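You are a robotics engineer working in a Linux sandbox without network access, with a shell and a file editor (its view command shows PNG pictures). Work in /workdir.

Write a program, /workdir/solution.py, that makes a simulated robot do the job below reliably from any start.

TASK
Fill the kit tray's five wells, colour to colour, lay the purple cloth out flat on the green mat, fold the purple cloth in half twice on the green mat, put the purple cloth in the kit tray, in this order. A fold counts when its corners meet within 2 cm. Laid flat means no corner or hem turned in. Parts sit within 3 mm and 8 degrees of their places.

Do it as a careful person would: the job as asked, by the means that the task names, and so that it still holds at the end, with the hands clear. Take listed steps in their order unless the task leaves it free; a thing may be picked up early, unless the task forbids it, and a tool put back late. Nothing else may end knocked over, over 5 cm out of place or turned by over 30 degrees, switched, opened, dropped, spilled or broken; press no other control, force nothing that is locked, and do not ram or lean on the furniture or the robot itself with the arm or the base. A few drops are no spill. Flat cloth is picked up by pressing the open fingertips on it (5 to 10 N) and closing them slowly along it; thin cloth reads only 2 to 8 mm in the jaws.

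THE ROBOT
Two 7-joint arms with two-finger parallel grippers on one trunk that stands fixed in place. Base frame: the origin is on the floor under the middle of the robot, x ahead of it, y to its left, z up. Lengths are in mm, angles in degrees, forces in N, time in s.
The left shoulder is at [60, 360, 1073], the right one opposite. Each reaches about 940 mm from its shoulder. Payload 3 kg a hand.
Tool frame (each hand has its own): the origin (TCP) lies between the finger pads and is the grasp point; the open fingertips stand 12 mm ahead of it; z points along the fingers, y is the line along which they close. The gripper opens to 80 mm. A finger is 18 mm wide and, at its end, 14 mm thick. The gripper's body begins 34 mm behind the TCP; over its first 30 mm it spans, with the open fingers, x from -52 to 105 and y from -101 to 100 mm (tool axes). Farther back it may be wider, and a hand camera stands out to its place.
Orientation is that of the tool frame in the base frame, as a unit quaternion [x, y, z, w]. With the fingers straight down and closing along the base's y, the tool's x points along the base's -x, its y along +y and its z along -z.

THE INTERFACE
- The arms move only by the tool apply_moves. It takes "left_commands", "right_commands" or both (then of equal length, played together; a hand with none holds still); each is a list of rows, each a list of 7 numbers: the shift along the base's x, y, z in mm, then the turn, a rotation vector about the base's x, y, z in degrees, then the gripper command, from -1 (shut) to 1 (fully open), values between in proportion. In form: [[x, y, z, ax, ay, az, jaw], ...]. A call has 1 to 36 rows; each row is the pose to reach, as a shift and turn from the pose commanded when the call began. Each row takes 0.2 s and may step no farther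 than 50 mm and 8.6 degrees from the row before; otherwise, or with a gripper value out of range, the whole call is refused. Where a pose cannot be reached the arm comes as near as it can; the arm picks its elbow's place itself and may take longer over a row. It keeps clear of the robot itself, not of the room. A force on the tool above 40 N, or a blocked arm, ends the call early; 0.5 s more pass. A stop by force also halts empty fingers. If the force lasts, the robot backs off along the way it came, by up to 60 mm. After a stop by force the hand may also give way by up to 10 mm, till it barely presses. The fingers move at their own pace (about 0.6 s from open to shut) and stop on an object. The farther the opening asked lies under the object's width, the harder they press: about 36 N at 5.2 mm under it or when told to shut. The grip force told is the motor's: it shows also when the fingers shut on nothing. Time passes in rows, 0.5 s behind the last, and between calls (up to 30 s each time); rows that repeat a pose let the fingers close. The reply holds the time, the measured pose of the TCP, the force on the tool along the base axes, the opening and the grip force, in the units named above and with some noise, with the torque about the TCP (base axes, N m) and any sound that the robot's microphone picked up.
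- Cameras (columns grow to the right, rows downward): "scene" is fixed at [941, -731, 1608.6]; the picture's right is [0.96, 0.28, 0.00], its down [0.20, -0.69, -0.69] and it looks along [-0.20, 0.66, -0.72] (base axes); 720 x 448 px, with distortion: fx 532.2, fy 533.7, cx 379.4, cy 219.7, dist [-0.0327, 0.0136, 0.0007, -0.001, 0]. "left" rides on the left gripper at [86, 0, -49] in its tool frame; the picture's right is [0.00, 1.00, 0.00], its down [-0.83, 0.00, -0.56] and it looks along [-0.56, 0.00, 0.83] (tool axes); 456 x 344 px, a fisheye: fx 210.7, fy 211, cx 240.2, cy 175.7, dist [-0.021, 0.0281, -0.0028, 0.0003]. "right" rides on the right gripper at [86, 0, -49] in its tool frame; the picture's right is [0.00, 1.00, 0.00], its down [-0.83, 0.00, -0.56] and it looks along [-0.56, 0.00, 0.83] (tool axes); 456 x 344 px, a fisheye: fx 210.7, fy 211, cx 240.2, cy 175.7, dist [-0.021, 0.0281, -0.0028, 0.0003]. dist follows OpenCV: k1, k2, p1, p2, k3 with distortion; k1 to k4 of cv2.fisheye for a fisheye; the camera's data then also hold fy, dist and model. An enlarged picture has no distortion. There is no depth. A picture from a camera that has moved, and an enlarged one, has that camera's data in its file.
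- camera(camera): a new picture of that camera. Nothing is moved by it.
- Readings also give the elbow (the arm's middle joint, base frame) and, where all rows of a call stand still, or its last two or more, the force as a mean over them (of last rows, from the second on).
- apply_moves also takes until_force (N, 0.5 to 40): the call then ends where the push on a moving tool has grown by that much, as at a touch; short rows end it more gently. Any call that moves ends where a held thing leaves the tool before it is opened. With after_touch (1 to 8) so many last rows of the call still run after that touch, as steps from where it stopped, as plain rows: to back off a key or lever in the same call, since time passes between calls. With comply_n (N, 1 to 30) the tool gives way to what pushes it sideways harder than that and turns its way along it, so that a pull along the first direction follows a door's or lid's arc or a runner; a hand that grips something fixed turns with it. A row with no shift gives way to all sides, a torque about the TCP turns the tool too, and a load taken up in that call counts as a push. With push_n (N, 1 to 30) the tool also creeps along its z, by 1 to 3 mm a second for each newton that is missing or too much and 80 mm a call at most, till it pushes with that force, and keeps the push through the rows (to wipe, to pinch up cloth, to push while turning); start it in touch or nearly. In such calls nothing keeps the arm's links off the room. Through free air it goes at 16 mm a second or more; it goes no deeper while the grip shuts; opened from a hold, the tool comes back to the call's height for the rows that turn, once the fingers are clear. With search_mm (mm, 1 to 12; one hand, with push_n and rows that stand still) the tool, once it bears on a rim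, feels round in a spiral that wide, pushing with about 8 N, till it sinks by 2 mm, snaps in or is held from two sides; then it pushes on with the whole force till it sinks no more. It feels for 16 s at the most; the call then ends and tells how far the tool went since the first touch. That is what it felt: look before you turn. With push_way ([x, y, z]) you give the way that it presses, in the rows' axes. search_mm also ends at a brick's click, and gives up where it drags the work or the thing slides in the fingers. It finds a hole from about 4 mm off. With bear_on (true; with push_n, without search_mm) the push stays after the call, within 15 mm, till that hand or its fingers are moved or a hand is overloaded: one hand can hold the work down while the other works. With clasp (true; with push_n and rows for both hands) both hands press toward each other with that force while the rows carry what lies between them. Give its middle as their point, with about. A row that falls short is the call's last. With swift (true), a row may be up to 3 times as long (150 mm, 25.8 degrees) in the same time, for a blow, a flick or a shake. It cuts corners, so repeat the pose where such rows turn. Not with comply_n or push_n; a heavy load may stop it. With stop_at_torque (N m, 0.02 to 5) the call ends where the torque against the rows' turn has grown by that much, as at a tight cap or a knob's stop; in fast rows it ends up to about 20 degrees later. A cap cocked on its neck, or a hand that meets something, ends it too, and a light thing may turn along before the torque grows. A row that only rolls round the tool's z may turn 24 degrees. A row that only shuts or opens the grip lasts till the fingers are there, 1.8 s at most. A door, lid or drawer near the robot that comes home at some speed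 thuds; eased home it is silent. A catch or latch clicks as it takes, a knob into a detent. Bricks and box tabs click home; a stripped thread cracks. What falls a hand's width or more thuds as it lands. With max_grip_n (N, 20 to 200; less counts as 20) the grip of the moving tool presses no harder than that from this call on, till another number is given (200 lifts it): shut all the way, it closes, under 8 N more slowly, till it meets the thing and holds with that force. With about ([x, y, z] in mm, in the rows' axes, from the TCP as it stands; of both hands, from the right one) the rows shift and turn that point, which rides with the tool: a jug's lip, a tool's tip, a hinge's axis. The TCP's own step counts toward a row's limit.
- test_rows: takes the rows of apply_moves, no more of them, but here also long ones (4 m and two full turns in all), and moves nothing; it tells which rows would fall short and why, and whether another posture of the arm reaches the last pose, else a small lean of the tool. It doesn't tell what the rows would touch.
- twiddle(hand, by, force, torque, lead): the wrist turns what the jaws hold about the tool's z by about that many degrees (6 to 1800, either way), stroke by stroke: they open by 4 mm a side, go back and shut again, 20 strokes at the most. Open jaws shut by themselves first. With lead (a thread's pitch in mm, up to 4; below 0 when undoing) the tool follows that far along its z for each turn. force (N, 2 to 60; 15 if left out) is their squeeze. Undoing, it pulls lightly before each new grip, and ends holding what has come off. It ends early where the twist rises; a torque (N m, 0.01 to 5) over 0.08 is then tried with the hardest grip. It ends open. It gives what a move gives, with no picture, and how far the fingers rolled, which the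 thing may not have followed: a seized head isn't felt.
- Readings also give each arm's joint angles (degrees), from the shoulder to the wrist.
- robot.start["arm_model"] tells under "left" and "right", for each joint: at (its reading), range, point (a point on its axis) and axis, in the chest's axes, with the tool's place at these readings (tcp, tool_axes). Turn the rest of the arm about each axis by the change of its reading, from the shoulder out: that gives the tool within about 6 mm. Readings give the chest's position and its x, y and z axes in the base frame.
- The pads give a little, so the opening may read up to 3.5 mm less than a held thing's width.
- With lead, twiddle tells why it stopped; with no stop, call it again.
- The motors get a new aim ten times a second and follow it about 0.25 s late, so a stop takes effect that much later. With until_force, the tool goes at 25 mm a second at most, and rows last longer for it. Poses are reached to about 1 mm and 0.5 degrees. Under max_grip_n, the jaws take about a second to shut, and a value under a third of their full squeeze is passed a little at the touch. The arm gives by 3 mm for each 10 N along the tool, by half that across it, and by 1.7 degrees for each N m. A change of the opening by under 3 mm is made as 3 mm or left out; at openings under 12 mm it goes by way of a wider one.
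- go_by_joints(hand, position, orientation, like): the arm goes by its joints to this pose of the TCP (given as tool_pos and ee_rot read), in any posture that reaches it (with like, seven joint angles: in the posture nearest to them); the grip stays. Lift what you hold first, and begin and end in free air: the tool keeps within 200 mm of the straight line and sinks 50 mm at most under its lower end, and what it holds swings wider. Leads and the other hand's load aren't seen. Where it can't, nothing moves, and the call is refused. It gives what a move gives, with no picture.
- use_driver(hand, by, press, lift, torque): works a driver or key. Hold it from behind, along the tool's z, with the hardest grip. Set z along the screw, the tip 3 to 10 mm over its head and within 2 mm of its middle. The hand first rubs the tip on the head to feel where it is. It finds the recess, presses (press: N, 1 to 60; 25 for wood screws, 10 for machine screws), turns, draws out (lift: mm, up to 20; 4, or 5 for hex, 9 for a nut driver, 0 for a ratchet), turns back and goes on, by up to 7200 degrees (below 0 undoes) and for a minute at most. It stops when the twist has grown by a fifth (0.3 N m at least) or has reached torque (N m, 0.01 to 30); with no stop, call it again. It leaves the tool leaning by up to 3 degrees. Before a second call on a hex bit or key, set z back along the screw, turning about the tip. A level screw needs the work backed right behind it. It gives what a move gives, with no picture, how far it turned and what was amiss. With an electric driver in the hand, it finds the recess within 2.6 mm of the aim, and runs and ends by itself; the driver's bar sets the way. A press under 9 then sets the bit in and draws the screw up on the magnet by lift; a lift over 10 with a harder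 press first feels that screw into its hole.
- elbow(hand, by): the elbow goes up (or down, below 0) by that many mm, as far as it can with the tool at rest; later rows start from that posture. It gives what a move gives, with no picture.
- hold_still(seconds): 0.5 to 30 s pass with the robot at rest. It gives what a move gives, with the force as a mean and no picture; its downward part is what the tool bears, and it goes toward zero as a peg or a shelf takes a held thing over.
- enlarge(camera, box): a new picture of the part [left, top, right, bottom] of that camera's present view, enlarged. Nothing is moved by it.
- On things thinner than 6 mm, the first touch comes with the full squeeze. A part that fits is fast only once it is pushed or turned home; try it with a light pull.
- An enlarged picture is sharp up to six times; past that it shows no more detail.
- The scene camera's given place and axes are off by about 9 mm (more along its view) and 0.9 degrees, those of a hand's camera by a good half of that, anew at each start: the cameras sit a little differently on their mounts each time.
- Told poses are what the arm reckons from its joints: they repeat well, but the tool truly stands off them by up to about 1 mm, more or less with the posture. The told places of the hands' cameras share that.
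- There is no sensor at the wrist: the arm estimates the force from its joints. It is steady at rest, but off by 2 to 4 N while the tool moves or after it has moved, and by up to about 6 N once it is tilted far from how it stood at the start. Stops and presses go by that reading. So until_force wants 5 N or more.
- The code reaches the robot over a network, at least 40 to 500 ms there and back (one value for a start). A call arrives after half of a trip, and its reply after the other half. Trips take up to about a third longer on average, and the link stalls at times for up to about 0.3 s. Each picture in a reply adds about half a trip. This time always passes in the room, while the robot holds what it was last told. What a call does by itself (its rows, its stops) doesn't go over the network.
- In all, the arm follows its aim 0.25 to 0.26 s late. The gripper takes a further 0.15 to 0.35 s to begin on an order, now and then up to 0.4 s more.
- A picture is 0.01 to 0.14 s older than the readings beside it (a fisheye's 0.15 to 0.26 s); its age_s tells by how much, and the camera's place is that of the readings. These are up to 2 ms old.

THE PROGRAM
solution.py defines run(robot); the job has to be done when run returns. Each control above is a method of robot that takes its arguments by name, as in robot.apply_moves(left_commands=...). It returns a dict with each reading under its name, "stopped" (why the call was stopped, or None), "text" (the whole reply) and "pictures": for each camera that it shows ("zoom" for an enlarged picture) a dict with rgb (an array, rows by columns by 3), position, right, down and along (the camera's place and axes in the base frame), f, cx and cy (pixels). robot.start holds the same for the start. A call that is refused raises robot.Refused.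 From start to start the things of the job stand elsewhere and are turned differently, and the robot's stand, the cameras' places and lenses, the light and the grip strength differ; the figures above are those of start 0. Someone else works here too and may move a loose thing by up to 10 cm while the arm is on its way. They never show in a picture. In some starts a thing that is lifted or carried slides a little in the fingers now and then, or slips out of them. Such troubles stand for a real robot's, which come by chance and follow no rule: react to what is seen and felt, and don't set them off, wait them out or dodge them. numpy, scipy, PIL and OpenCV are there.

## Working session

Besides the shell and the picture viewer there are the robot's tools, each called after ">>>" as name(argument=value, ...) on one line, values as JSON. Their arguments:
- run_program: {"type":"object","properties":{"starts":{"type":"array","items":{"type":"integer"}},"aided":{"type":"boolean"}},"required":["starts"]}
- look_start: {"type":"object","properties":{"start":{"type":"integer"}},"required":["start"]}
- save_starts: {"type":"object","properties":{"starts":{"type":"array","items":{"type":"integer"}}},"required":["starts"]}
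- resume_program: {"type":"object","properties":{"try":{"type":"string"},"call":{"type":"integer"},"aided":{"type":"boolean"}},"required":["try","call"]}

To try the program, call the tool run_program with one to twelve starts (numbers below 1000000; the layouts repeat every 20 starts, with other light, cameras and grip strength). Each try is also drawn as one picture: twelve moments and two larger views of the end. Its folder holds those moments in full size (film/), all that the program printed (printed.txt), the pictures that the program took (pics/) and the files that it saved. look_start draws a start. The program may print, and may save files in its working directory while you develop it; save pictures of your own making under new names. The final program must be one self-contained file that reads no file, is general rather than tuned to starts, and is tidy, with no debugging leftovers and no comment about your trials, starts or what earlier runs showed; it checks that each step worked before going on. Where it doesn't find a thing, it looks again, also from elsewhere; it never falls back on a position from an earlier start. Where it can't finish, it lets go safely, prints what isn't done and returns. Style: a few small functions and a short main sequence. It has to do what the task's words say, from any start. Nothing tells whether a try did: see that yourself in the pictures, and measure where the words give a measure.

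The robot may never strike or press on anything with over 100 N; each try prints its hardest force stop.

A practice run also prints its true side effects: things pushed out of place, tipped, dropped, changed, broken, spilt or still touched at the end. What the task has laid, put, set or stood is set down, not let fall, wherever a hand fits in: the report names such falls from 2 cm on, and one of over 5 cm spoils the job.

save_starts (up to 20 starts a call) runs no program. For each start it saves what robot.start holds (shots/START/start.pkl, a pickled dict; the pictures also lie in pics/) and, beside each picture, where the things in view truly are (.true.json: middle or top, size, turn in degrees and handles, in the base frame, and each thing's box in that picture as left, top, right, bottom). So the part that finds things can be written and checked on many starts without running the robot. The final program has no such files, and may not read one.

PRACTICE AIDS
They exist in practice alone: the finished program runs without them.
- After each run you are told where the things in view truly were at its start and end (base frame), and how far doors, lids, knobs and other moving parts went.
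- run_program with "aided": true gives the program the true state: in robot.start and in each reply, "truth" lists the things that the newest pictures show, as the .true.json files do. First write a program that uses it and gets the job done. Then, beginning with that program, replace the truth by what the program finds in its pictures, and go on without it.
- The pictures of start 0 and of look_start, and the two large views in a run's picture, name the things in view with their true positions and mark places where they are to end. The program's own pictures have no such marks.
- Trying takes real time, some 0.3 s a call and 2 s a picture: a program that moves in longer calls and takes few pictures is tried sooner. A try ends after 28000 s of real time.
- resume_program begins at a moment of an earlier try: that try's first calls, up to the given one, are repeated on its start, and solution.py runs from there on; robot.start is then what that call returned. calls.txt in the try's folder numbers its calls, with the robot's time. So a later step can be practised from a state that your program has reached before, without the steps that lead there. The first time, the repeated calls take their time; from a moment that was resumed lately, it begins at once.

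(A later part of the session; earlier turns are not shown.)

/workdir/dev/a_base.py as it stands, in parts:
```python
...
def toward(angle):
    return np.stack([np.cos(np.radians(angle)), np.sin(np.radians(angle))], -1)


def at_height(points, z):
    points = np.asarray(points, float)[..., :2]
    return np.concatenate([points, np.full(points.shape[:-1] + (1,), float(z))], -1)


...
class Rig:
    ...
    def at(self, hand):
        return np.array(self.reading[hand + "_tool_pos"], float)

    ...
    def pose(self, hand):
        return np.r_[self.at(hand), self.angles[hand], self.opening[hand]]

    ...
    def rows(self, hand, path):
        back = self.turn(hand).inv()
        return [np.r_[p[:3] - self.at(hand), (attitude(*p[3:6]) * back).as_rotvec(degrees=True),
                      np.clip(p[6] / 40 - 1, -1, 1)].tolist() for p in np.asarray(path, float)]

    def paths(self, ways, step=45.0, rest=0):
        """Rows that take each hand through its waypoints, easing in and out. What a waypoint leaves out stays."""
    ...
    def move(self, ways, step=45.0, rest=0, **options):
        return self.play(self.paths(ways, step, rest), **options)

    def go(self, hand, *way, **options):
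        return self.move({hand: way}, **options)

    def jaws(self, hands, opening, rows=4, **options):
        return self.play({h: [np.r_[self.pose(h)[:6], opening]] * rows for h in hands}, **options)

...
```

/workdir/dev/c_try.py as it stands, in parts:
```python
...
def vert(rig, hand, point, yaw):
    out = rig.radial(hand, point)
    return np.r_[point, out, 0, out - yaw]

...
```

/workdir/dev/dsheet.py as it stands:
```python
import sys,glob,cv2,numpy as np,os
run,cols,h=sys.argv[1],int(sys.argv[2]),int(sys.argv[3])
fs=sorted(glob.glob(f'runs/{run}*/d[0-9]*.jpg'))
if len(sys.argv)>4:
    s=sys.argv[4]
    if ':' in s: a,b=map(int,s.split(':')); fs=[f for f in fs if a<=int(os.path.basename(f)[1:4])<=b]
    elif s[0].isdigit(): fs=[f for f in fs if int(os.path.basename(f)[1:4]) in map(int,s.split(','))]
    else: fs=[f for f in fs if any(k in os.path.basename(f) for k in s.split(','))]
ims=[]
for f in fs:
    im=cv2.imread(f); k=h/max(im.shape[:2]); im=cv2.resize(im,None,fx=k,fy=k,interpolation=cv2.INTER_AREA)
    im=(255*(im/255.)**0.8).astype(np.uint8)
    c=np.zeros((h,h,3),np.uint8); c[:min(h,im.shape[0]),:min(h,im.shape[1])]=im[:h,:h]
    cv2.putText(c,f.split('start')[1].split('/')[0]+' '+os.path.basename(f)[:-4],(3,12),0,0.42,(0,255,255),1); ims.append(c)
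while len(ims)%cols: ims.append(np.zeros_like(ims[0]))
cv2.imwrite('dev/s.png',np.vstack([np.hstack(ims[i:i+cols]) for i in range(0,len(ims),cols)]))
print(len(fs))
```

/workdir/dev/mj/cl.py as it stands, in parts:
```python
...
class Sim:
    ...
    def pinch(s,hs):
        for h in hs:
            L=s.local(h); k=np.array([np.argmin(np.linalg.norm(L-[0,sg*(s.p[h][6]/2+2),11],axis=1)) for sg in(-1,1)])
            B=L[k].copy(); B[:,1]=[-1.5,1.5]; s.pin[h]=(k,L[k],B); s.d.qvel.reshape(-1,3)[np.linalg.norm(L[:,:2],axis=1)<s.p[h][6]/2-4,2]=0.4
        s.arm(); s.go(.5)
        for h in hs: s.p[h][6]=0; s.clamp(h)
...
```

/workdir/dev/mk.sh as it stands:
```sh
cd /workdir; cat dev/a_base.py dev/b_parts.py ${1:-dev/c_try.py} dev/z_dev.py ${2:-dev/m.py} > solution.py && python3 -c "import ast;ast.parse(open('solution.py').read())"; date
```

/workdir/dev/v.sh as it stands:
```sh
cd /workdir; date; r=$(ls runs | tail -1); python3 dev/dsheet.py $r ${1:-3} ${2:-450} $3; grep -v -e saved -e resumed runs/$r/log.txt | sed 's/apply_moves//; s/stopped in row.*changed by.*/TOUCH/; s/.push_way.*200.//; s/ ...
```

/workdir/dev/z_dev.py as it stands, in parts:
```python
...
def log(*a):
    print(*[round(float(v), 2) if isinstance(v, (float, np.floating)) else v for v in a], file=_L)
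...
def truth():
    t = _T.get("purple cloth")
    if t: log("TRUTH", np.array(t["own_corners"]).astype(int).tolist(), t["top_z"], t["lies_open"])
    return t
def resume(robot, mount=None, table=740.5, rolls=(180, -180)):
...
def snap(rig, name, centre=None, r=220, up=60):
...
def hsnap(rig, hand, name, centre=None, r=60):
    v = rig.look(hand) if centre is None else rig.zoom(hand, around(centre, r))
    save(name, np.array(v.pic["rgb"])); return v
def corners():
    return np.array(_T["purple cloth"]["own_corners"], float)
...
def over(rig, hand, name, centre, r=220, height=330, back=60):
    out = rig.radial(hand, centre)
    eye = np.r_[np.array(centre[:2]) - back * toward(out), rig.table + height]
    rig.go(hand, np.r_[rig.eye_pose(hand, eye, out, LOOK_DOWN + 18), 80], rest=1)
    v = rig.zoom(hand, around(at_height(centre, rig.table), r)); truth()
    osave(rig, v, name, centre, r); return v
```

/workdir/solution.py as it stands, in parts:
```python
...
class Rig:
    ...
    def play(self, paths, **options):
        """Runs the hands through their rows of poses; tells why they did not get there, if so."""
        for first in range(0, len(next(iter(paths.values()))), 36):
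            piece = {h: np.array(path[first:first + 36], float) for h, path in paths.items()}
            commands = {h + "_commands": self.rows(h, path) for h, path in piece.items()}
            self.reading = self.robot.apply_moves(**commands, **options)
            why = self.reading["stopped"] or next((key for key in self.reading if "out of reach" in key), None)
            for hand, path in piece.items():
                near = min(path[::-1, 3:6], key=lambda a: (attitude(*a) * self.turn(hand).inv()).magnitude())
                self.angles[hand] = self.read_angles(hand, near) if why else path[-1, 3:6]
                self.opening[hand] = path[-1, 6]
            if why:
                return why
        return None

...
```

```bash
cd /workdir && sh dev/v.sh 3 450
```

```text
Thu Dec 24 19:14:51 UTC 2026
5
#3   l:[479,284,799] w2.6 r:[480,58.2,799] w3.1  
TRUTH [[464,311,799],[474,37,781],[470,34,571],[485,283,535]] 805 0.14
#6   l:[660,285,790] w2.6 r:[659,59.0,789] w3.1  
TRUTH [[644,312,790],[653,38,771],[487,45,692],[532,269,632]] 795 0.45
#8   l:[820,285,785] w2.6 r:[819,58.8,784] w3.1  
TRUTH [[805,313,785],[828,46,760],[659,22,763],[584,248,741]] 797 0.65
#10   l:[812,285,759] w2.6 r:[810,60.1,772] w3.1  
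#11   l:[812,285,758] w39.6 r:[811,59.0,775] w4.2 stopped in row 3 (right hand): the force on the tool passed its limit at 40 N (the reading {'stops so far': '1,the hardest at 40 N','stopped in row 3 (righ': 'the force on the tool
#12   l:[662,385,1008] w39.6 r:[661,-40.4,1025] w40.3  {'stops so far': '1,the hardest at 40 N'}
TRUTH [[777,302,762],[823,41,750],[656,22,764],[580,248,741]] 771 0.72
#14   l:[628,200,973] w78.7  {'stops so far': '1,the hardest at 40 N'}
TRUTH [[777,302,762],[823,41,750],[656,22,764],[580,248,741]] 771 0.72
```

View /workdir/dev/s.png

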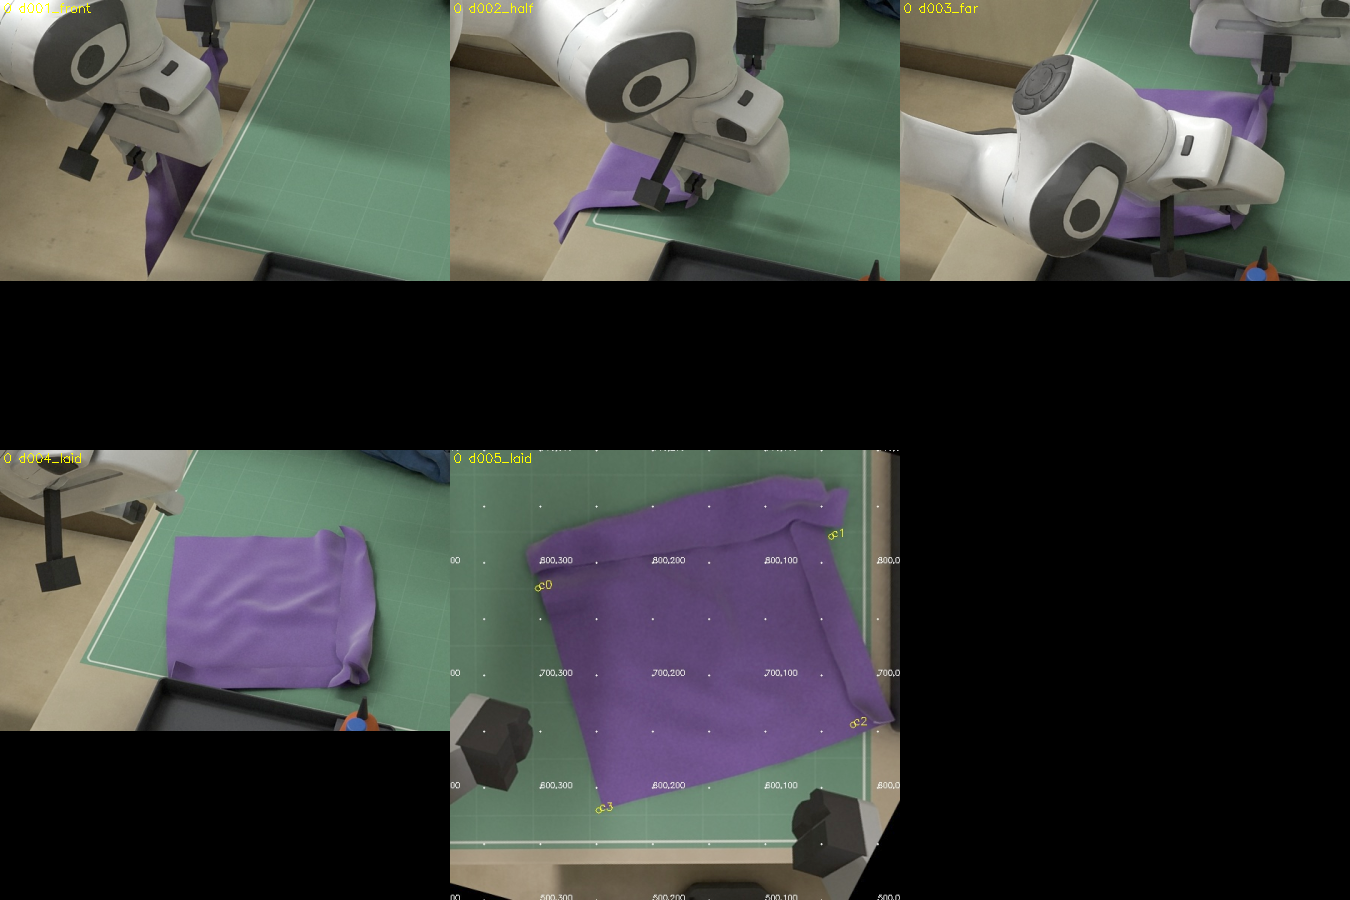

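```bash
cd /workdir && cat > dev/m.py <<'EOF'
def run(robot):
    rig = resume(robot, {"right": [-0.85, 3.86, -9.58, -0.41, -0.13, -0.04]}, rolls=(180, -60))
    rig.opening = {"left": 80, "right": 80}
    rig.move({"left": [[500, 300, 900, 0, 30, 90]], "right": [[500, 0, 900, 20, 30, -90]]})
    for h, y, heads in (("left", 300, (0, -30)), ("right", 50, (0, 25, 45))):
        for head in heads:
            for tilt in (60, 75, 90):
                for roll in (90, -90):
                    p = np.r_[520, y, 742, head, tilt, roll]
                    path = rig.paths({h: [p]})[h]
                    t = robot.test_rows(**{h + "_commands": rig.rows(h, path[::-(len(path) // 36 + 1)][::-1])})["text"]
                    log(h, head, tilt, roll, "OK" if "every row is in reach" in t else t[-260:])
    rig.go("right", [560, -200, 1000])
    truth(); c = corners()[3]; d = -30
    spot = c[:2] + 31 * toward(d)
    p = vert(rig, "left", at_height(spot, rig.table + 12.5), d - 90)
    pinch(rig, {"left": np.r_[p, 30]})
    snap(rig, "pinched", c, 50, 30); hsnap(rig, "left", "pinched", rig.at("left"), 50)
    rig.go("left", rig.at("left") + [0, 0, 50], step=20)
    snap(rig, "up", c, 70, 60); hsnap(rig, "left", "up", rig.at("left"), 60)
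    rig.go("left", at_height(spot - 20 * toward(d), 758), step=20)
    rig.jaws(["left"], 30)
    rig.go("left", rig.at("left") + [0, 0, 100], step=20)
    snap(rig, "free", c, 70, 30)
EOF
sh dev/mk.sh
```

```text
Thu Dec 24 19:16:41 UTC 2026
```

>>> resume_program(try="031_start0", call=201, aided=true)

```text
start 0: the program ran to its end; ended at 384 s after 47 calls; force stops 1, the hardest at 40 N; side effects: none; picture: runs/032_start0/film.png
truly, at the start (base frame, mm): air bulb middle [661.0, -312.0, 784.0], turned -93.0 degrees; pocket spray middle [574.0, -82.0, 790.0], turned -85.0 degrees; gel pot middle [602.0, -9.0, 763.0], turned -107.0 degrees; key brush middle [567.0, -243.0, 781.0], turned -90.0 degrees; lens pen middle [606.0, -135.0, 773.0], turned -105.0 degrees; purple cloth middle [796.0, -354.0, 760.0], its own corners [[742.0, -428.0, 742.0], [810.0, -381.0, 741.0], [921.0, -359.0, 741.0], [690.0, -273.0, 741.0]], 31% lying open; green mat top [885.0, 360.0, 740.0], turned -90.0 degrees; kit tray top [745.0, -110.0, 744.0], turned -90.0 degrees; kit tray middle [776.0, -110.0, 753.0], turned -90.0 degrees; portable drive middle [660.0, -510.0, 748.0], turned -86.0 degrees
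truly, at the end (base frame, mm): air bulb middle [871.0, -35.0, 788.0], turned -46.0 degrees; pocket spray middle [871.0, -82.0, 794.0], turned -65.0 degrees; gel pot middle [872.0, -123.0, 767.0], turned -28.0 degrees; key brush middle [871.0, -164.0, 785.0], turned -50.0 degrees; lens pen middle [871.0, -196.0, 777.0], turned -117.0 degrees; purple cloth middle [728.0, 163.0, 743.0], its own corners [[766.0, 318.0, 761.0], [802.0, 51.0, 757.0], [635.0, 33.0, 767.0], [564.0, 257.0, 742.0]], 74% lying open; green mat top [885.0, 360.0, 740.0], turned -90.0 degrees; kit tray top [745.0, -110.0, 744.0], turned -90.0 degrees; kit tray middle [776.0, -110.0, 753.0], turned -90.0 degrees; blue t-shirt middle [804.0, 554.0, 786.0], its own corners (two of the hem, then the upper outer ends) [[902.0, 510.0, 742.0], [870.0, 529.0, 741.0], [901.0, 593.0, 770.0], [900.0, 579.0, 744.0]], the middle of its top edge [745.0, 575.0, 819.0], 12% lying open; portable drive middle [660.0, -510.0, 748.0], turned -86.0 degrees
```

```bash
cd /workdir && sh dev/v.sh 3 450 1:99 300
```

```text
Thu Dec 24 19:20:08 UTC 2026
5
#3   l:[499,300,899] w78.7 r:[500,0.2,899] w80.0  
left 0 60 90 left hand would fall short: row 4,5,6 (row 4: joint 5 at its end (1 is at the shoulder); short by 9.0 mm and 2.0 degrees; no clear posture reaches the last pose from here; it does with the tool turned by [0.0,15.0,0.0] degrees about the base axes)
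left 0 60 -90  20,21,22,23,24,25,26,27,28,29,30 (row 20: joint 5,7 at its end (1 is at the shoulder); short by 4.0 mm and 3.0 degrees; no clear posture reaches the last pose from here; it does with the tool turned by [0.0,-15.0,0.0] degrees about the base axes)
left 0 75 90 left hand would fall short: row 5,6,7,8 (row 5: joint 5 at its end (1 is at the shoulder); short by 24.0 mm and 7.0 degrees; another posture of the arm reaches the last pose)
left 0 75 -90 left hand would fall short: row 18,19,20,21,22,23,24,25,26,27,28,29,30,31,32 (row 18: joint 5,7 at its end (1 is at the shoulder); short by 7.0 mm and 6.0 degrees; another posture of the arm reaches the last pose)
left 0 90 90 left hand would fall short: row 5,6,7,8,9,10 (row 5: joint 5 at its end (1 is at the shoulder); short by 14.0 mm and 5.0 degrees; another posture of the arm reaches the last pose)
left 0 90 -90 left hand would fall short: row 16,17,18,19,20,21,22,23,24,25,26,27,28,29,30,31,32,33,34 (row 16: joint 5,7 at its end (1 is at the shoulder); short by 6.0 mm and 6.0 degrees; another posture of the arm reaches the last pose)
left -30 60 90 left hand would fall short: row 8,9,10 (row 8: joint 2,5 at its end (1 is at the shoulder); short by 5.0 mm and 1.0 degrees; another posture of the arm reaches the last pose)
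left -30 60 -90 left hand would fall short: row 29,30,31,32,33,34 (row 29: joint 2,5 at its end (1 is at the shoulder); short by 7.0 mm and 5.0 degrees; another posture of the arm reaches the last pose)
left -30 75 90 left hand would fall short: row 7,8,9,10,11,12 (row 7: joint 2,5 at its end (1 is at the shoulder); short by 9.0 mm and 3.0 degrees; another posture of the arm reaches the last pose)
left -30 75 -90 left hand would fall short: row 10,11,12,13,14,15,16,17,18 (row 10: joint 2,5 at its end (1 is at the shoulder); short by 4.0 mm and 3.0 degrees; another posture of the arm reaches the last pose)
left -30 90 90 left hand would fall short: row 7,8,9,10,11,12,13,14 (row 7: joint 2,5 at its end (1 is at the shoulder); short by 15.0 mm and 6.0 degrees; another posture of the arm reaches the last pose)
left -30 90 -90 left hand would fall short: row 9,10,11,12,13,14,15,16,17,18,19 (row 9: joint 2,5 at its end (1 is at the shoulder); short by 11.0 mm and 10.0 degrees; another posture of the arm reaches the last pose)
right 0 60 90 right hand would fall short: row 30 (row 30: joint 6 at its end (1 is at the shoulder); short by 5.0 mm and 303 degrees; another posture of the arm reaches the last pose)
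right 0 60 -90 OK
right 0 75 90 right hand would fall short: row 32 (row 32: joint 6,7 at its end (1 is at the shoulder); short by 4.0 mm and 315 degrees; another posture of the arm reaches the last pose)
right 0 75 -90 OK
right 0 90 90 right hand would fall short: row 17,18,19 (row 17: joint 2,6 at its end (1 is at the shoulder); short by 7.0 mm and 6.0 degrees; another posture of the arm reaches the last pose)
right 0 90 -90 OK
right 25 60 90 right hand would fall short: row 22,23,24,25,26,27,28,29,30,31 (row 22: joint 2,7 at its end (1 is at the shoulder); short by 6.0 mm and 6.0 degrees; another posture of the arm reaches the last pose)
right 25 60 -90 OK
right 25 75 90 right hand would fall short: row 21,22,23,24,25,26,27,28,29,30,31,32,33 (row 21: joint 5,7 at its end (1 is at the shoulder); short by 6.0 mm and 5.0 degrees; another posture of the arm reaches the last pose)
right 25 75 -90 OK
right 25 90 90 right hand would fall short: row 20,21,22,23,24,25,26,27,28,29,30,31,32,33,34,35 (row 20: joint 5,7 at its end (1 is at the shoulder); short by 7.0 mm and 6.0 degrees; another posture of the arm reaches the last pose)
right 25 90 -90 OK
right 45 60 90 rt: row 26,27,28,29,30,31,32,33,34 (row 26: joint 2,7 at its end (1 is at the shoulder); short by 5.0 mm and 5.0 degrees; no clear posture reaches the last pose from here; it does with the tool turned by [-11.0,11.0,0.0] degrees about the base axes)
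right 45 60 -90 right hand would fall short: row 8,9,10 (row 8: joint 5 at its end (1 is at the shoulder); short by 14.0 mm and 3.0 degrees; no clear posture reaches the last pose from here; it does with the tool turned by [11.0,-11.0,0.0] degrees about the base axes)
right 45 75 90 right hand would fall short: row 12,13,14,15,16,17,18 (row 12: joint 5,7 at its end (1 is at the shoulder); short by 12.0 mm and 11.0 degrees; another posture of the arm reaches the last pose)
right 45 75 -90 right hand would fall short: row 8,9,10,11,12 (row 8: joint 5 at its end (1 is at the shoulder); short by 16.0 mm and 5.0 degrees; another posture of the arm reaches the last pose)
right 45 90 90 right hand would fall short: row 10,11,12,13,14,15,16,17,18,19 (row 10: joint 5,7 at its end (1 is at the shoulder); short by 4.0 mm and 4.0 degrees; another posture of the arm reaches the last pose)
right 45 90 -90 right hand would fall short: row 8,9,10,11,12,13,14 (row 8: joint 5 at its end (1 is at the shoulder); short by 12.0 mm and 5.0 degrees; another posture of the arm reaches the last pose)
#4   r:[560,-200,1000] w80.0  
TRUTH [[777,302,762],[823,41,750],[656,22,764],[580,248,741]] 771 0.72
#5   l:[607,232,765] w29.7  
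#6  {'until_force': 5} l:[607,232,754] w29.7 TOUCH
#7  {'push_n': 7, l:[607,232,753] w2.3  
TRUTH [[781,310,761],[819,43,756],[652,23,767],[592,240,740]] 772 0.73
#11   l:[606,232,800] w2.2  
TRUTH [[771,315,761],[810,47,757],[642,29,767],[597,238,771]] 797 0.72
#14   l:[589,243,758] w2.2  
#15   l:[589,243,758] w30.2  
#16   l:[589,242,857] w30.2  
TRUTH [[766,318,761],[802,51,757],[635,33,767],[564,257,742]] 772 0.74
```

View /workdir/dev/s.png

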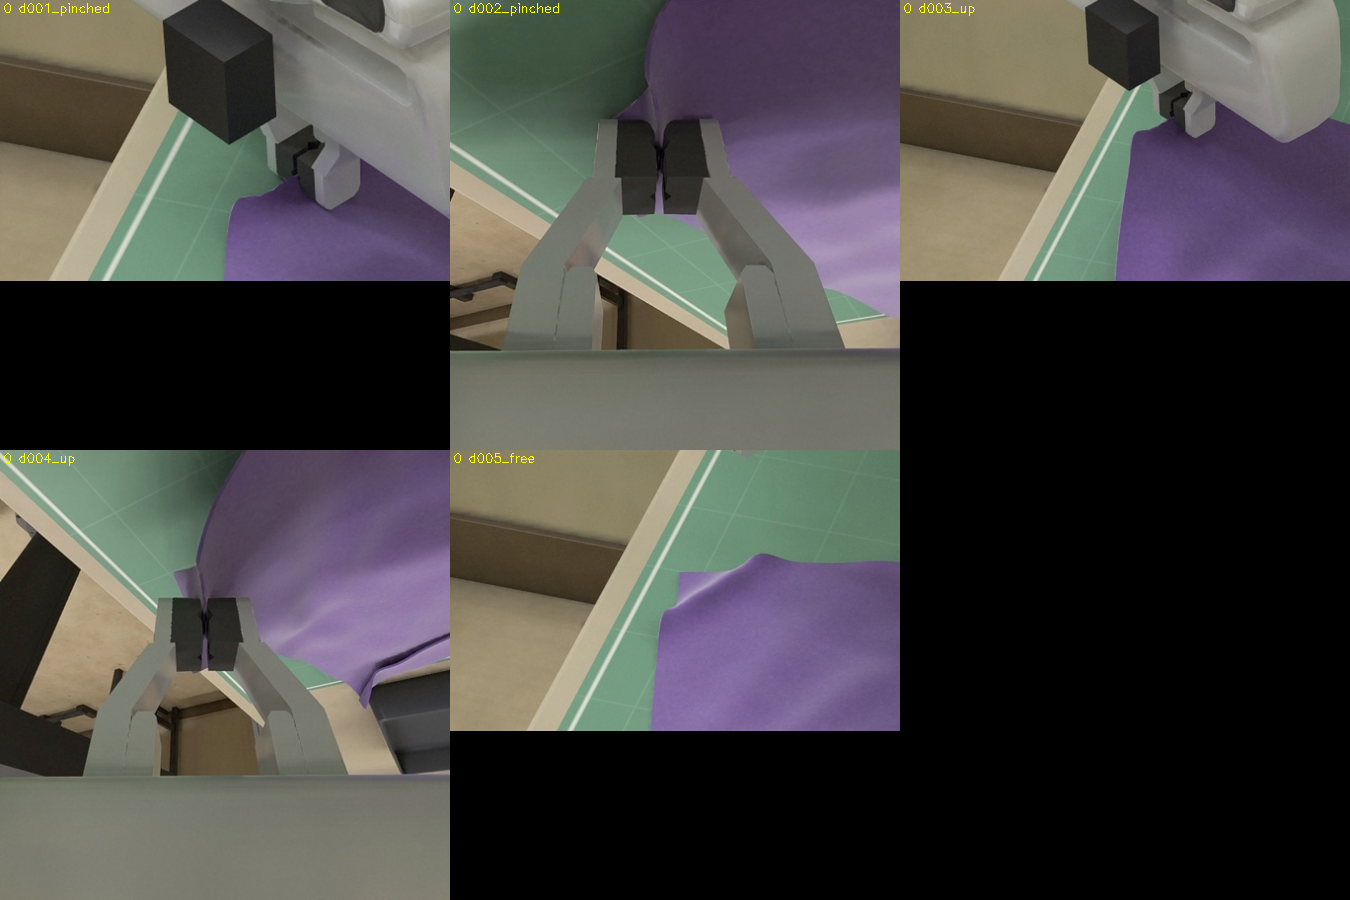

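```bash
cd /workdir && for r in 021 023 025; do echo "== $r"; sed -n '/^def run/,$p' runs/${r}_start0/solution.py; grep -v -e saved runs/${r}_start0/log.txt | sed 's/apply_moves//; s/stopped in row.*changed by.*/TOUCH/; s/.push_way.*200.//; s/ t=[0-9.]* ([0-9]*s)//; s/\([0-9]\{3\}\)\.[0-9]/\1/g; s/, /,/g; s/ g[0-9.]*//g; s/ q\[[^]]*\] e\[[^]]*\]//g; s/ F\[[^]]*\]//g' | cut -c1-170 | head -32; done; python3 dev/dsheet.py 023_start0 4 340
```

```text
== 021
def run(robot):
    rig = resume(robot, {"right": [-0.85, 3.86, -9.58, -0.41, -0.13, -0.04]})
    # hem from (852,-272) to (800,-245)
    hem = bearing([-52, 27]); spot = np.array([822, -256]) + 17 * toward(hem + 90)
    p = pinch_pose(rig, "right", spot, hem + 90 - 360, 0, -180, 44)
    log(p)
    rig.go("right", raised(p, 120))
    pinch(rig, {"right": p})
    rig.go("right", rig.at("right") + [0, 0, 30], [780, -320, 950, -70, 10], [700, -300, 1150, -10, 25], step=35, rest=1)
    rig.move({"right": [[600, 60, 1220, 35, 30]], "left": [[500, 400, 1000, -60, 90, 180, 80]]}, step=35, rest=5)
    snap(rig, "hang", [600, 60], 150, 450)
    hsnap(rig, "left", "side")
    rig.go("left", [380, 200, 1000, -30, 90], rest=1)
    hsnap(rig, "left", "side")
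    truth()
    rig.go("left", [500, 420, 1060, 0, 34], rest=1)
    rig.go("right", [570, 300, 1110, 50, 42], step=35, rest=3)
    rig.go("right", [600, 200, 1020, 45, 30], [640, 20, 880, 35, 25], step=25, rest=2)
    snap(rig, "half", [620, 200], 180, 200)
    over(rig, "left", "laid", [640, 250], 220, 400, 0)
resumed {'left': array([ 499 , 380 ,1059 ,  -0.  ,  33.92, 180.  ,  80.  ]),'right': array([ 649 ,-249 ,1000 ,   9.44,  34.05,-1808,  79.8 ])}
[ 8147 -2719  753.   -1174    0.   -180.     44.  ]
#3   r:[814,-272,872] w43.8 q[-20,61,44,66,-42,67,-38]  
#4   r:[813,-270,765] w43.8 q[-17,71,39,63,-44,59,-38]  
#5  {'until_force': 5} r:[813,-271,754] w43.8 q[-17,72,40,62,-46,59,-38] TOUCH
#6  {'push_n': 7, r:[814,-270,754] w2.5 q[-17,72,40,62,-46,58,-37]  
#7   r:[699,-300,1145] w2.5 q[-73,26,89,110,-46,52,-134]  
#8   l:[500,395,1004] w80.0 q[78,-81,-104,125,-163,-32,-114] r:[602,51.6,1218] w2.5 q[-34,30,87,98,-44,55,-151]  {'left hand out of reach,approached as far as the arm can
TRUTH [[650,5,932],[623,119,953],[570,4,1113],[599,64,1081]] 1226 0.14
#12   l:[426,279,1003] w80.0 q[60,-98,-115,159,-163,2,-133]  {'left hand out of reach,approached as far as the arm can': 'row 5 (row 5: joint 2,5 at its end (1 is at the 
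TRUTH [[654,5,933],[621,125,954],[567,6,1112],[597,66,1082]] 1226 0.15
#14   l:[433,291,1007] w80.0 q[59,-94,-111,161,-159,6,-131]  {'left hand out of reach,approached as far as the arm can': "row 3 (row 3: the arm would meet the robot's bod
#15   r:[569,300,1110] w2.6 q[12,51,60,74,-67,40,-145]  
#16   r:[640,20.2,879] w2.6 q[-15,48,51,106,-71,29,-137]  
TRUTH [[658,160,741],[605,249,753],[670,-4,745],[640,58,743]] 886 0.24
#18   l:[626,252,1042] w80.0 q[98,-72,-83,138,-119,50,-113]  
TRUTH [[658,160,741],[605,249,753],[671,-4,745],[641,59,743]] 886 0.24
== 023
def run(robot):
    rig = resume(robot, {"right": [-0.85, 3.86, -9.58, -0.41, -0.13, -0.04]})
    rig.opening["right"] = 0
    rig.move({"right": [[650, 0, 1220, 30, 15, -10]], "left": [[500, 330, 1000, -20, 30, 0, 80]]}, step=35, rest=3)
    rig.go("left", [560, 260, 930, -55, 50], rest=3)
    hsnap(rig, "left", "side")
    truth()
    c = corners(); tip = min(c, key=lambda p: p[2])
    up = unit(rig.at("right") - tip); h = rig.radial("left", tip)
    g = tip + 25 * up + np.r_[3 * toward(h), 0]
    rig.go("left", np.r_[g - np.r_[90 * toward(h), 10], h, 65], rest=1)
    rig.go("left", g, step=20, rest=1)
    hsnap(rig, "left", "at")
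    rig.jaws(["left"], 0, rows=5, max_grip_n=200)
    hsnap(rig, "left", "shut"); truth()
    rig.move({"left": [[600, 240, 1000, -25, 45], [600, 280, 1090, -25, 35]], "right": [[620, 20, 1170, 30, 15], [600, 30, 1090, 30, 15]]}, step=30, rest=1)
    rig.move({"left": [[600, 350, 1090]], "right": [[600, -40, 1090]]}, step=5, until_force=5)
    snap(rig, "taut", [600, 160], 150, 380)
    l, r = rig.at("left")[1], rig.at("right")[1]; half = (l - r) / 2 - 6; y = 170
    rig.move({"left": [[500, y + half, 1060, -25, 30], [560, y + half, 1000], [760, y + half, 830, -25, 20]],
              "right": [[500, y - half, 1060, 30, 15], [560, y - half, 1000], [760, y - half, 830, 30, 20]]}, step=25, rest=1)
    snap(rig, "laid", [680, 170], 180, 100)
    rig.jaws(["right"], 40)
    rig.go("right", rig.at("right") + [-20, -30, 100], [560, 0, 980, 35, 5, 0, 80], rest=1)
    osave(rig, rig.zoom("right", around([700, 170, 740], 220)), "laid", [700, 170]); truth()
resumed {'left': array([ 499 , 380 ,1059 ,  -0.  ,  33.92, 180.  ,  80.  ]),'right': array([ 699 ,-300 ,1145.  , -10.48,  25.65,-1805,   2.5 ])}
#3   l:[499,329,1000] w80.0 q[13,-20,-6,162,27,9,-40] r:[650,-0.0,1220] w2.5 q[-13,23,58,80,-24,71,3]  
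#4   l:[559,259,930] w80.0 q[66,6,-61,143,97,40,-132]  
TRUTH [[580,52,923],[600,-66,932],[688,46,1092],[680,21,1078]] 1226 0.16
#6   l:[511,92.8,937] w80.0 q[124,54,-82,147,163,41,-112]  
#7   l:[587,46.2,946] w80.0 q[110,57,-76,130,158,37,-108]  
#9  {'max_grip_n': 200} l:[587,46.4,946] w1.9 q[110,56,-76,130,158,37,-107]  
TRUTH [[580,51,923],[593,-45,930],[689,44,1091],[680,18,1078]] 1226 0.14
#11   l:[600,280,1090] w2.0 q[111,40,-110,135,75,48,-68] r:[599,30.0,1090] w2.5 q[-16,21,58,103,-25,52,12]  
#12  {'until_force': 5} l:[600,297,1089] w2.2 q[109,39,-111,136,75,48,-70] r:[600,11.7,1090] w2.5 q[-20,19,61,105,-24,51,10] TOUCH
TRUTH [[582,306,1074],[583,188,876],[666,26,960],[605,98,982]] 1119 0.13
#15   l:[759,307,830] w2.0 q[52,61,-58,99,85,48,-68] r:[760,32.8,829] w2.5 q[4,62,34,73,-47,36,13]  
TRUTH [[739,317,821],[604,210,756],[778,64,741],[750,115,741]] 858 0.39
#17   r:[760,32.3,830] w40.5 q[4,62,35,73,-47,36,13]  
#18   r:[560,-0.0,979] w77.5 q[-16,25,56,113,-27,50,19]  
TRUTH [[739,317,821],[602,221,756],[779,65,741],[755,132,741]] 854 0.48
== 025
def run(robot):
    rig = resume(robot, {"right": [-0.85, 3.86, -9.58, -0.41, -0.13, -0.04]}, rolls=(0, 0))
    rig.opening = {"left": 0, "right": 0}
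    span = dist(rig.at("left"), rig.at("right")) - 10
    way = toward(-62)
    def P(A, z, t): return {"left": np.r_[A, z, -10, 8, 0], "right": np.r_[A + span * way, z, 30, t, 0]}
    end = np.array([680, 310]); fw = toward(28)
    both(rig, [P(end - 230 * fw, 1060, 10)], step=30, rest=2)
    rig.reading = rig.robot.elbow(hand="left", by=200)
    both(rig, [P(end - 170 * fw, 980, 15), P(end, 830, 35)], step=25, rest=1)
    rig.jaws(["right"], 40)
    rig.go("right", rig.at("right") + [-20, -30, 100], [560, -60, 980, 35, 5, 0, 80], rest=1)
    rig.go("left", [690, 340, 790], step=20, rest=2)
    v = rig.zoom("right", around([640, 150, 740], 200)); truth(); osave(rig, v, "laid", [680, 170])
    c = corners()[1]; d = corner_dir(rig, "right", c, v); log("dir", d)
    spot = c[:2] + 30 * toward(d)
    p = pinch_pose(rig, "right", spot, d, 10, 0, 38)
    pinch(rig, {"right": p})
    hsnap(rig, "right", "pinched")
    if rig.width("right") < 0.5: return
    rig.move({"left": [[680, 320, 860], [620, 290, 1090, -10, 10]], "right": [[610, 100, 860], [620, 70, 1090, 10, 10]]}, step=30, rest=1)
    rig.move({"left": [[620, 330, 1090]], "right": [[620, 30, 1090]]}, step=5, until_force=5)
    snap(rig, "taut", [600, 160], 150, 380)
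    l, r = rig.at("left")[1], rig.at("right")[1]; half = (l - r) / 2 - 5; y = 180
    def P(x, z, t): return {"left": [x, y + half, z, -5, 15], "right": [x, y - half, z, 20, t]}
    both(rig, [P(820, 1060, 40)], step=30, rest=3)
    snap(rig, "far", [800, 160], 150, 380)
    both(rig, [P(820, 1010, 40), P(700, 880, 25)], step=20, rest=1)
    snap(rig, "half", [720, 180], 180, 150)
    both(rig, [P(590, 775, 10)], step=20, rest=1)
    snap(rig, "laid", [720, 180], 180, 100)
    rig.jaws(HANDS, 30)
    rig.move({"right": [rig.at("right") + [-30, -20, 70], [560, -200, 1000, 0, 10, 0, 80]], "left": [rig.at("left") + [-30, 20, 70], [560, 250, 1000, -10, 15, 90, 80]]})
    over(rig, "left", "laid", [710, 180], 220, 380, 0)
resumed {'left': array([ 600 , 297 ,1089 , -24.96,  34.93,  -0.28,   2.2 ]),'right': array([ 599 ,  11.8 ,1090.  ,  30.57,  15.  ,  -9.17,   2.5 ])}
#3   l:[476,202,1060] w2.0 r:[606,-42.2,1060] w2.5  
#4 elbow {'hand': 'left','by': 200} l:[476,202,1060] w2.0 r:[606,-42.4,1060] w2.5  {'left hand out of reach': 'row 1'}
#5   l:[679,309,829] w1.9 r:[809,66.0,829] w2.5  
#6   r:[809,65.8,830] w40.5  
#7   r:[560,-59.8,980] w77.5  
#8   l:[690,339,789] w1.9  
TRUTH [[666,344,785],[579,147,757],[820,100,741],[858,175,741]] 812 0.55
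dir 18.0
#10   r:[610,157,766] w37.8  
#11  {'until_force': 5} r:[611,157,755] w37.8 TOUCH
#12  {'push_n': 7, r:[611,157,755] w0.0  
6
```

View /workdir/dev/s.png

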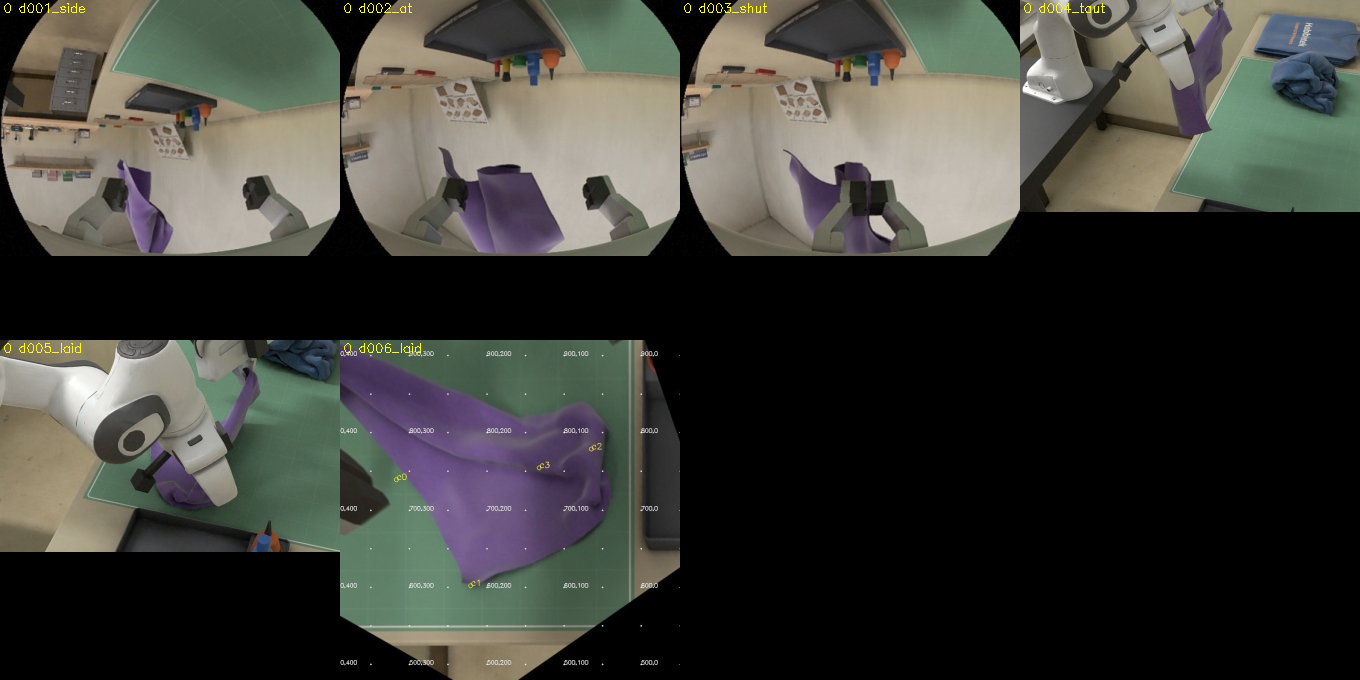

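```bash
cd /workdir && tail -12 runs/032_start0/calls.txt | cut -c1-120; cat > dev/m.py <<'EOF'
def run(robot):
    rig = resume(robot, {"right": [-0.85, 3.86, -9.58, -0.41, -0.13, -0.04]}, rolls=(90, -90))
    rig.opening = {"left": 0, "right": 80}
    log(rig.pose("left"))
    out = rig.angles["left"][0]
    rig.move({"left": [[620, 220, 900], [620, 200, 1200, out, 0, out + 90]], "right": [[560, -260, 1000], [560, -300, 1000]]}, step=35, rest=5)
    snap(rig, "hang", [620, 200], 150, 450)
    rig.go("left", [470, 200, 1200], [460, 200, 800], step=35, rest=3)
    snap(rig, "front", [500, 200], 200, 50)
    rig.go("left", [560, 200, 785], [700, 200, 780], step=25, rest=1)
    snap(rig, "half", [600, 200], 200, 50)
    rig.go("left", [900, 210, 780, -10, 30, 80], step=25, rest=1)
    snap(rig, "far", [700, 200], 200, 50)
    over(rig, "right", "far", [700, 150], 220, 380, 120)
EOF
sh dev/mk.sh
```

```text
237 366.9 s apply_moves
238 376.1 s apply_moves
239 376.2 s camera
240 376.3 s enlarge
241 376.5 s enlarge
242 378.1 s apply_moves
243 378.2 s enlarge
244 378.4 s enlarge
245 380.0 s apply_moves
246 381.4 s apply_moves
247 383.4 s apply_moves
248 383.5 s enlarge
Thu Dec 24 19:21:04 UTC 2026
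```

>>> resume_program(try="032_start0", call=238, aided=true)

```text
start 0: the program ran to its end; ended at 398 s after 13 calls; force stops 0; side effects: kit cloth is still touched; picture: runs/033_start0/film.png
truly, at the start (base frame, mm): air bulb middle [661.0, -312.0, 784.0], turned -93.0 degrees; pocket spray middle [574.0, -82.0, 790.0], turned -85.0 degrees; gel pot middle [602.0, -9.0, 763.0], turned -107.0 degrees; key brush middle [567.0, -243.0, 781.0], turned -90.0 degrees; lens pen middle [606.0, -135.0, 773.0], turned -105.0 degrees; purple cloth middle [796.0, -354.0, 760.0], its own corners [[742.0, -428.0, 742.0], [810.0, -381.0, 741.0], [921.0, -359.0, 741.0], [690.0, -273.0, 741.0]], 31% lying open; green mat top [885.0, 360.0, 740.0], turned -90.0 degrees; kit tray top [745.0, -110.0, 744.0], turned -90.0 degrees; kit tray middle [776.0, -110.0, 753.0], turned -90.0 degrees; portable drive middle [660.0, -510.0, 748.0], turned -86.0 degrees
truly, at the end (base frame, mm): air bulb middle [871.0, -35.0, 788.0], turned -46.0 degrees; pocket spray middle [871.0, -82.0, 794.0], turned -65.0 degrees; gel pot middle [872.0, -123.0, 767.0], turned -28.0 degrees; key brush middle [871.0, -164.0, 785.0], turned -50.0 degrees; lens pen middle [871.0, -196.0, 777.0], turned -117.0 degrees; purple cloth middle [752.0, 203.0, 743.0], its own corners [[746.0, 400.0, 747.0], [546.0, 191.0, 743.0], [758.0, 6.0, 746.0], [895.0, 207.0, 755.0]], 92% lying open; kit tray top [745.0, -110.0, 744.0], turned -90.0 degrees; kit tray middle [776.0, -110.0, 753.0], turned -90.0 degrees; blue t-shirt middle [804.0, 554.0, 786.0], its own corners (two of the hem, then the upper outer ends) [[902.0, 510.0, 742.0], [870.0, 529.0, 741.0], [901.0, 593.0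, 770.0], [900.0, 579.0, 744.0]], the middle of its top edge [745.0, 575.0, 819.0], 12% lying open
```

```bash
cd /workdir && sh dev/v.sh 3 450 1:99 200
```

```text
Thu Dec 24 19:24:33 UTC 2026
5
[607  232  753  -15.07   0.35 1057   0.  ]
#3   l:[618,200,1196] w2.2 r:[560,-300,999] w80.0  
TRUTH [[517,232,957],[728,201,866],[519,158,956],[610,200,1165]] 1193 0.19
#6   l:[460,199,800] w2.1  
TRUTH [[352,242,563],[560,210,462],[357,154,561],[456,200,767]] 796 0.19
#8   l:[700,199,779] w2.1  
TRUTH [[501,320,709],[514,190,547],[527,4,740],[684,199,755]] 776 0.49
#10   l:[900,209,780] w2.0  
TRUTH [[746,400,747],[546,191,743],[758,6,746],[895,207,755]] 778 0.92
#12   r:[594,65.9,1022] w80.0  
TRUTH [[746,400,747],[546,191,743],[758,6,746],[895,207,755]] 778 0.92
```

View /workdir/dev/s.png

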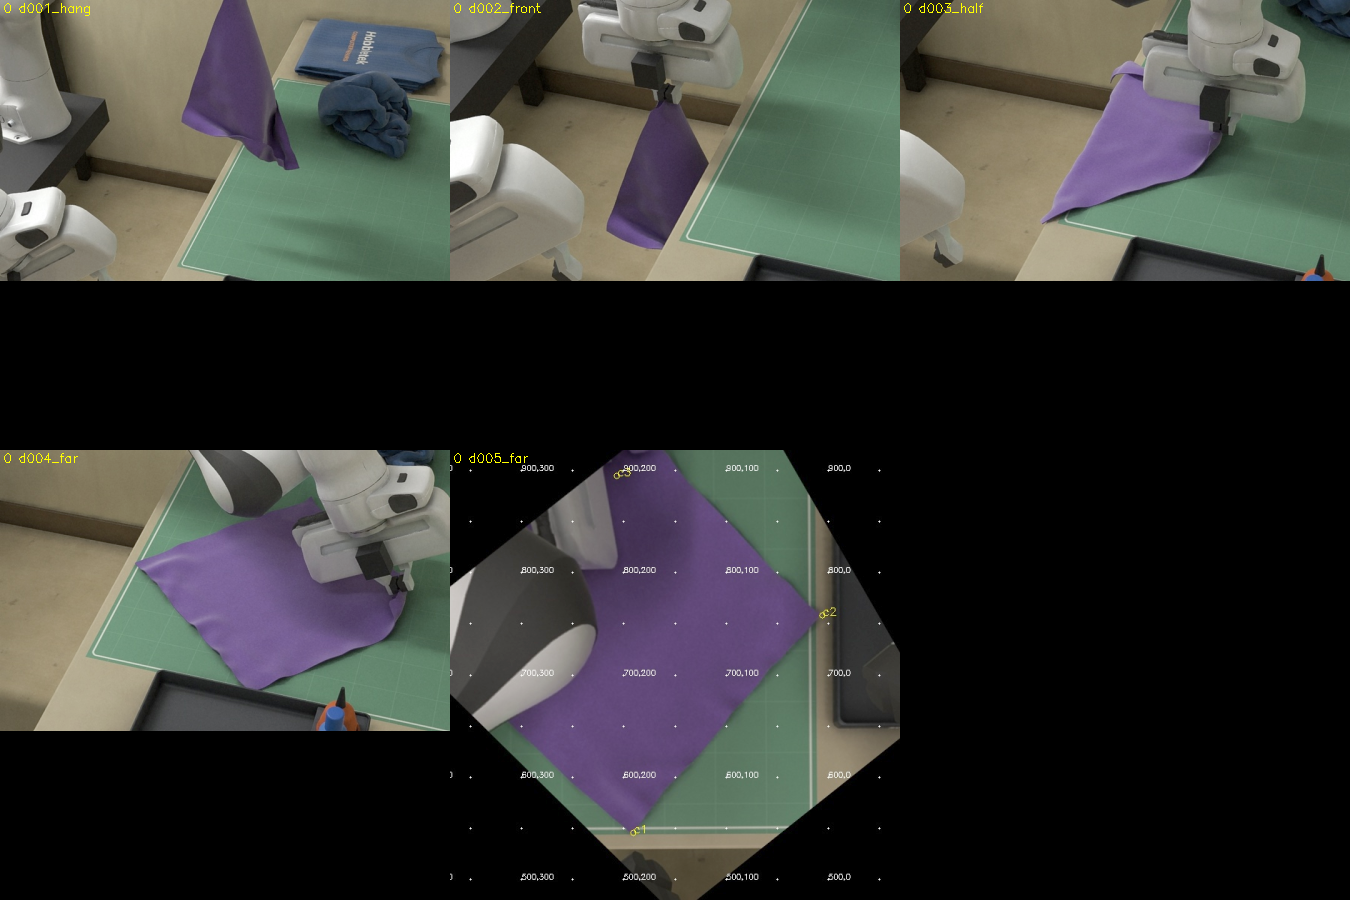

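```bash
cd /workdir && cat > dev/m.py <<'EOF'
def run(robot):
    rig = resume(robot, {"right": [-0.85, 3.86, -9.58, -0.41, -0.13, -0.04]}, rolls=(90, -180))
    rig.opening = {"left": 0, "right": 80}
    rig.go("right", [560, -200, 1020, 20, 20, -90])
    rig.go("left", [905, 212, 772], step=10, rest=2)
    snap(rig, "low", [900, 210], 70, 40)
    rig.jaws(["left"], 30)
    snap(rig, "open", [900, 210], 70, 40)
    rig.go("left", [905, 212, 810], [800, 230, 900], [620, 300, 1000, 0, 20, 90], step=25, rest=1)
    snap(rig, "free", [900, 210], 70, 40)
    snap(rig, "free", [750, 210], 200, 40)
    over(rig, "left", "flat", [740, 200], 230, 380, 60)
EOF
sh dev/mk.sh
```

```text
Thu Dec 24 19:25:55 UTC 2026
```

>>> resume_program(try="033_start0", call=251, aided=true)

```text
start 0: the program ran to its end; ended at 416 s after 13 calls; force stops 0; side effects: none; picture: runs/034_start0/film.png
truly, at the start (base frame, mm): air bulb middle [661.0, -312.0, 784.0], turned -93.0 degrees; pocket spray middle [574.0, -82.0, 790.0], turned -85.0 degrees; gel pot middle [602.0, -9.0, 763.0], turned -107.0 degrees; key brush middle [567.0, -243.0, 781.0], turned -90.0 degrees; lens pen middle [606.0, -135.0, 773.0], turned -105.0 degrees; purple cloth middle [796.0, -354.0, 760.0], its own corners [[742.0, -428.0, 742.0], [810.0, -381.0, 741.0], [921.0, -359.0, 741.0], [690.0, -273.0, 741.0]], 31% lying open; green mat top [885.0, 360.0, 740.0], turned -90.0 degrees; kit tray top [745.0, -110.0, 744.0], turned -90.0 degrees; kit tray middle [776.0, -110.0, 753.0], turned -90.0 degrees; portable drive middle [660.0, -510.0, 748.0], turned -86.0 degrees
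truly, at the end (base frame, mm): air bulb middle [871.0, -35.0, 788.0], turned -46.0 degrees; pocket spray middle [871.0, -82.0, 794.0], turned -65.0 degrees; gel pot middle [872.0, -123.0, 767.0], turned -28.0 degrees; key brush middle [871.0, -164.0, 785.0], turned -50.0 degrees; lens pen middle [871.0, -196.0, 777.0], turned -117.0 degrees; purple cloth middle [756.0, 203.0, 742.0], its own corners [[748.0, 400.0, 747.0], [548.0, 190.0, 743.0], [761.0, 6.0, 746.0], [919.0, 210.0, 766.0]], 94% lying open; green mat top [885.0, 360.0, 740.0], turned -90.0 degrees; kit tray top [745.0, -110.0, 744.0], turned -90.0 degrees; kit tray middle [776.0, -110.0, 753.0], turned -90.0 degrees; portable drive middle [660.0, -510.0, 748.0], turned -86.0 degrees; blue t-shirt middle [804.0, 554.0, 786.0], its own corners (two of the hem, then the upper outer ends) [[902.0, 510.0, 742.0], [870.0, 529.0, 741.0], [901.0, 593.0, 770.0], [900.0, 579.0, 744.0]], the middle of its top edge [745.0, 575.0, 819.0], 12% lying open
```

```bash
cd /workdir && sh dev/v.sh 3 450 1:99 200
```

```text
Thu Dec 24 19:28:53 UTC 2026
5
#3   r:[559,-200,1020] w80.0  
#4   l:[904,212,771] w2.0  
TRUTH [[747,400,747],[549,191,743],[761,6,746],[899,208,748]] 769 0.92
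#7   l:[904,212,771] w30.0  
TRUTH [[748,400,747],[548,190,743],[761,6,746],[919,210,766]] 766 0.94
#9   l:[619,300,1000] w30.0  
TRUTH [[748,400,747],[548,190,743],[761,6,746],[919,210,766]] 766 0.94
TRUTH [[748,400,747],[548,190,743],[761,6,746],[919,210,766]] 766 0.94
#12   l:[667,216,1022] w79.0  
TRUTH [[748,400,747],[548,190,743],[761,6,746],[919,210,766]] 766 0.94
```

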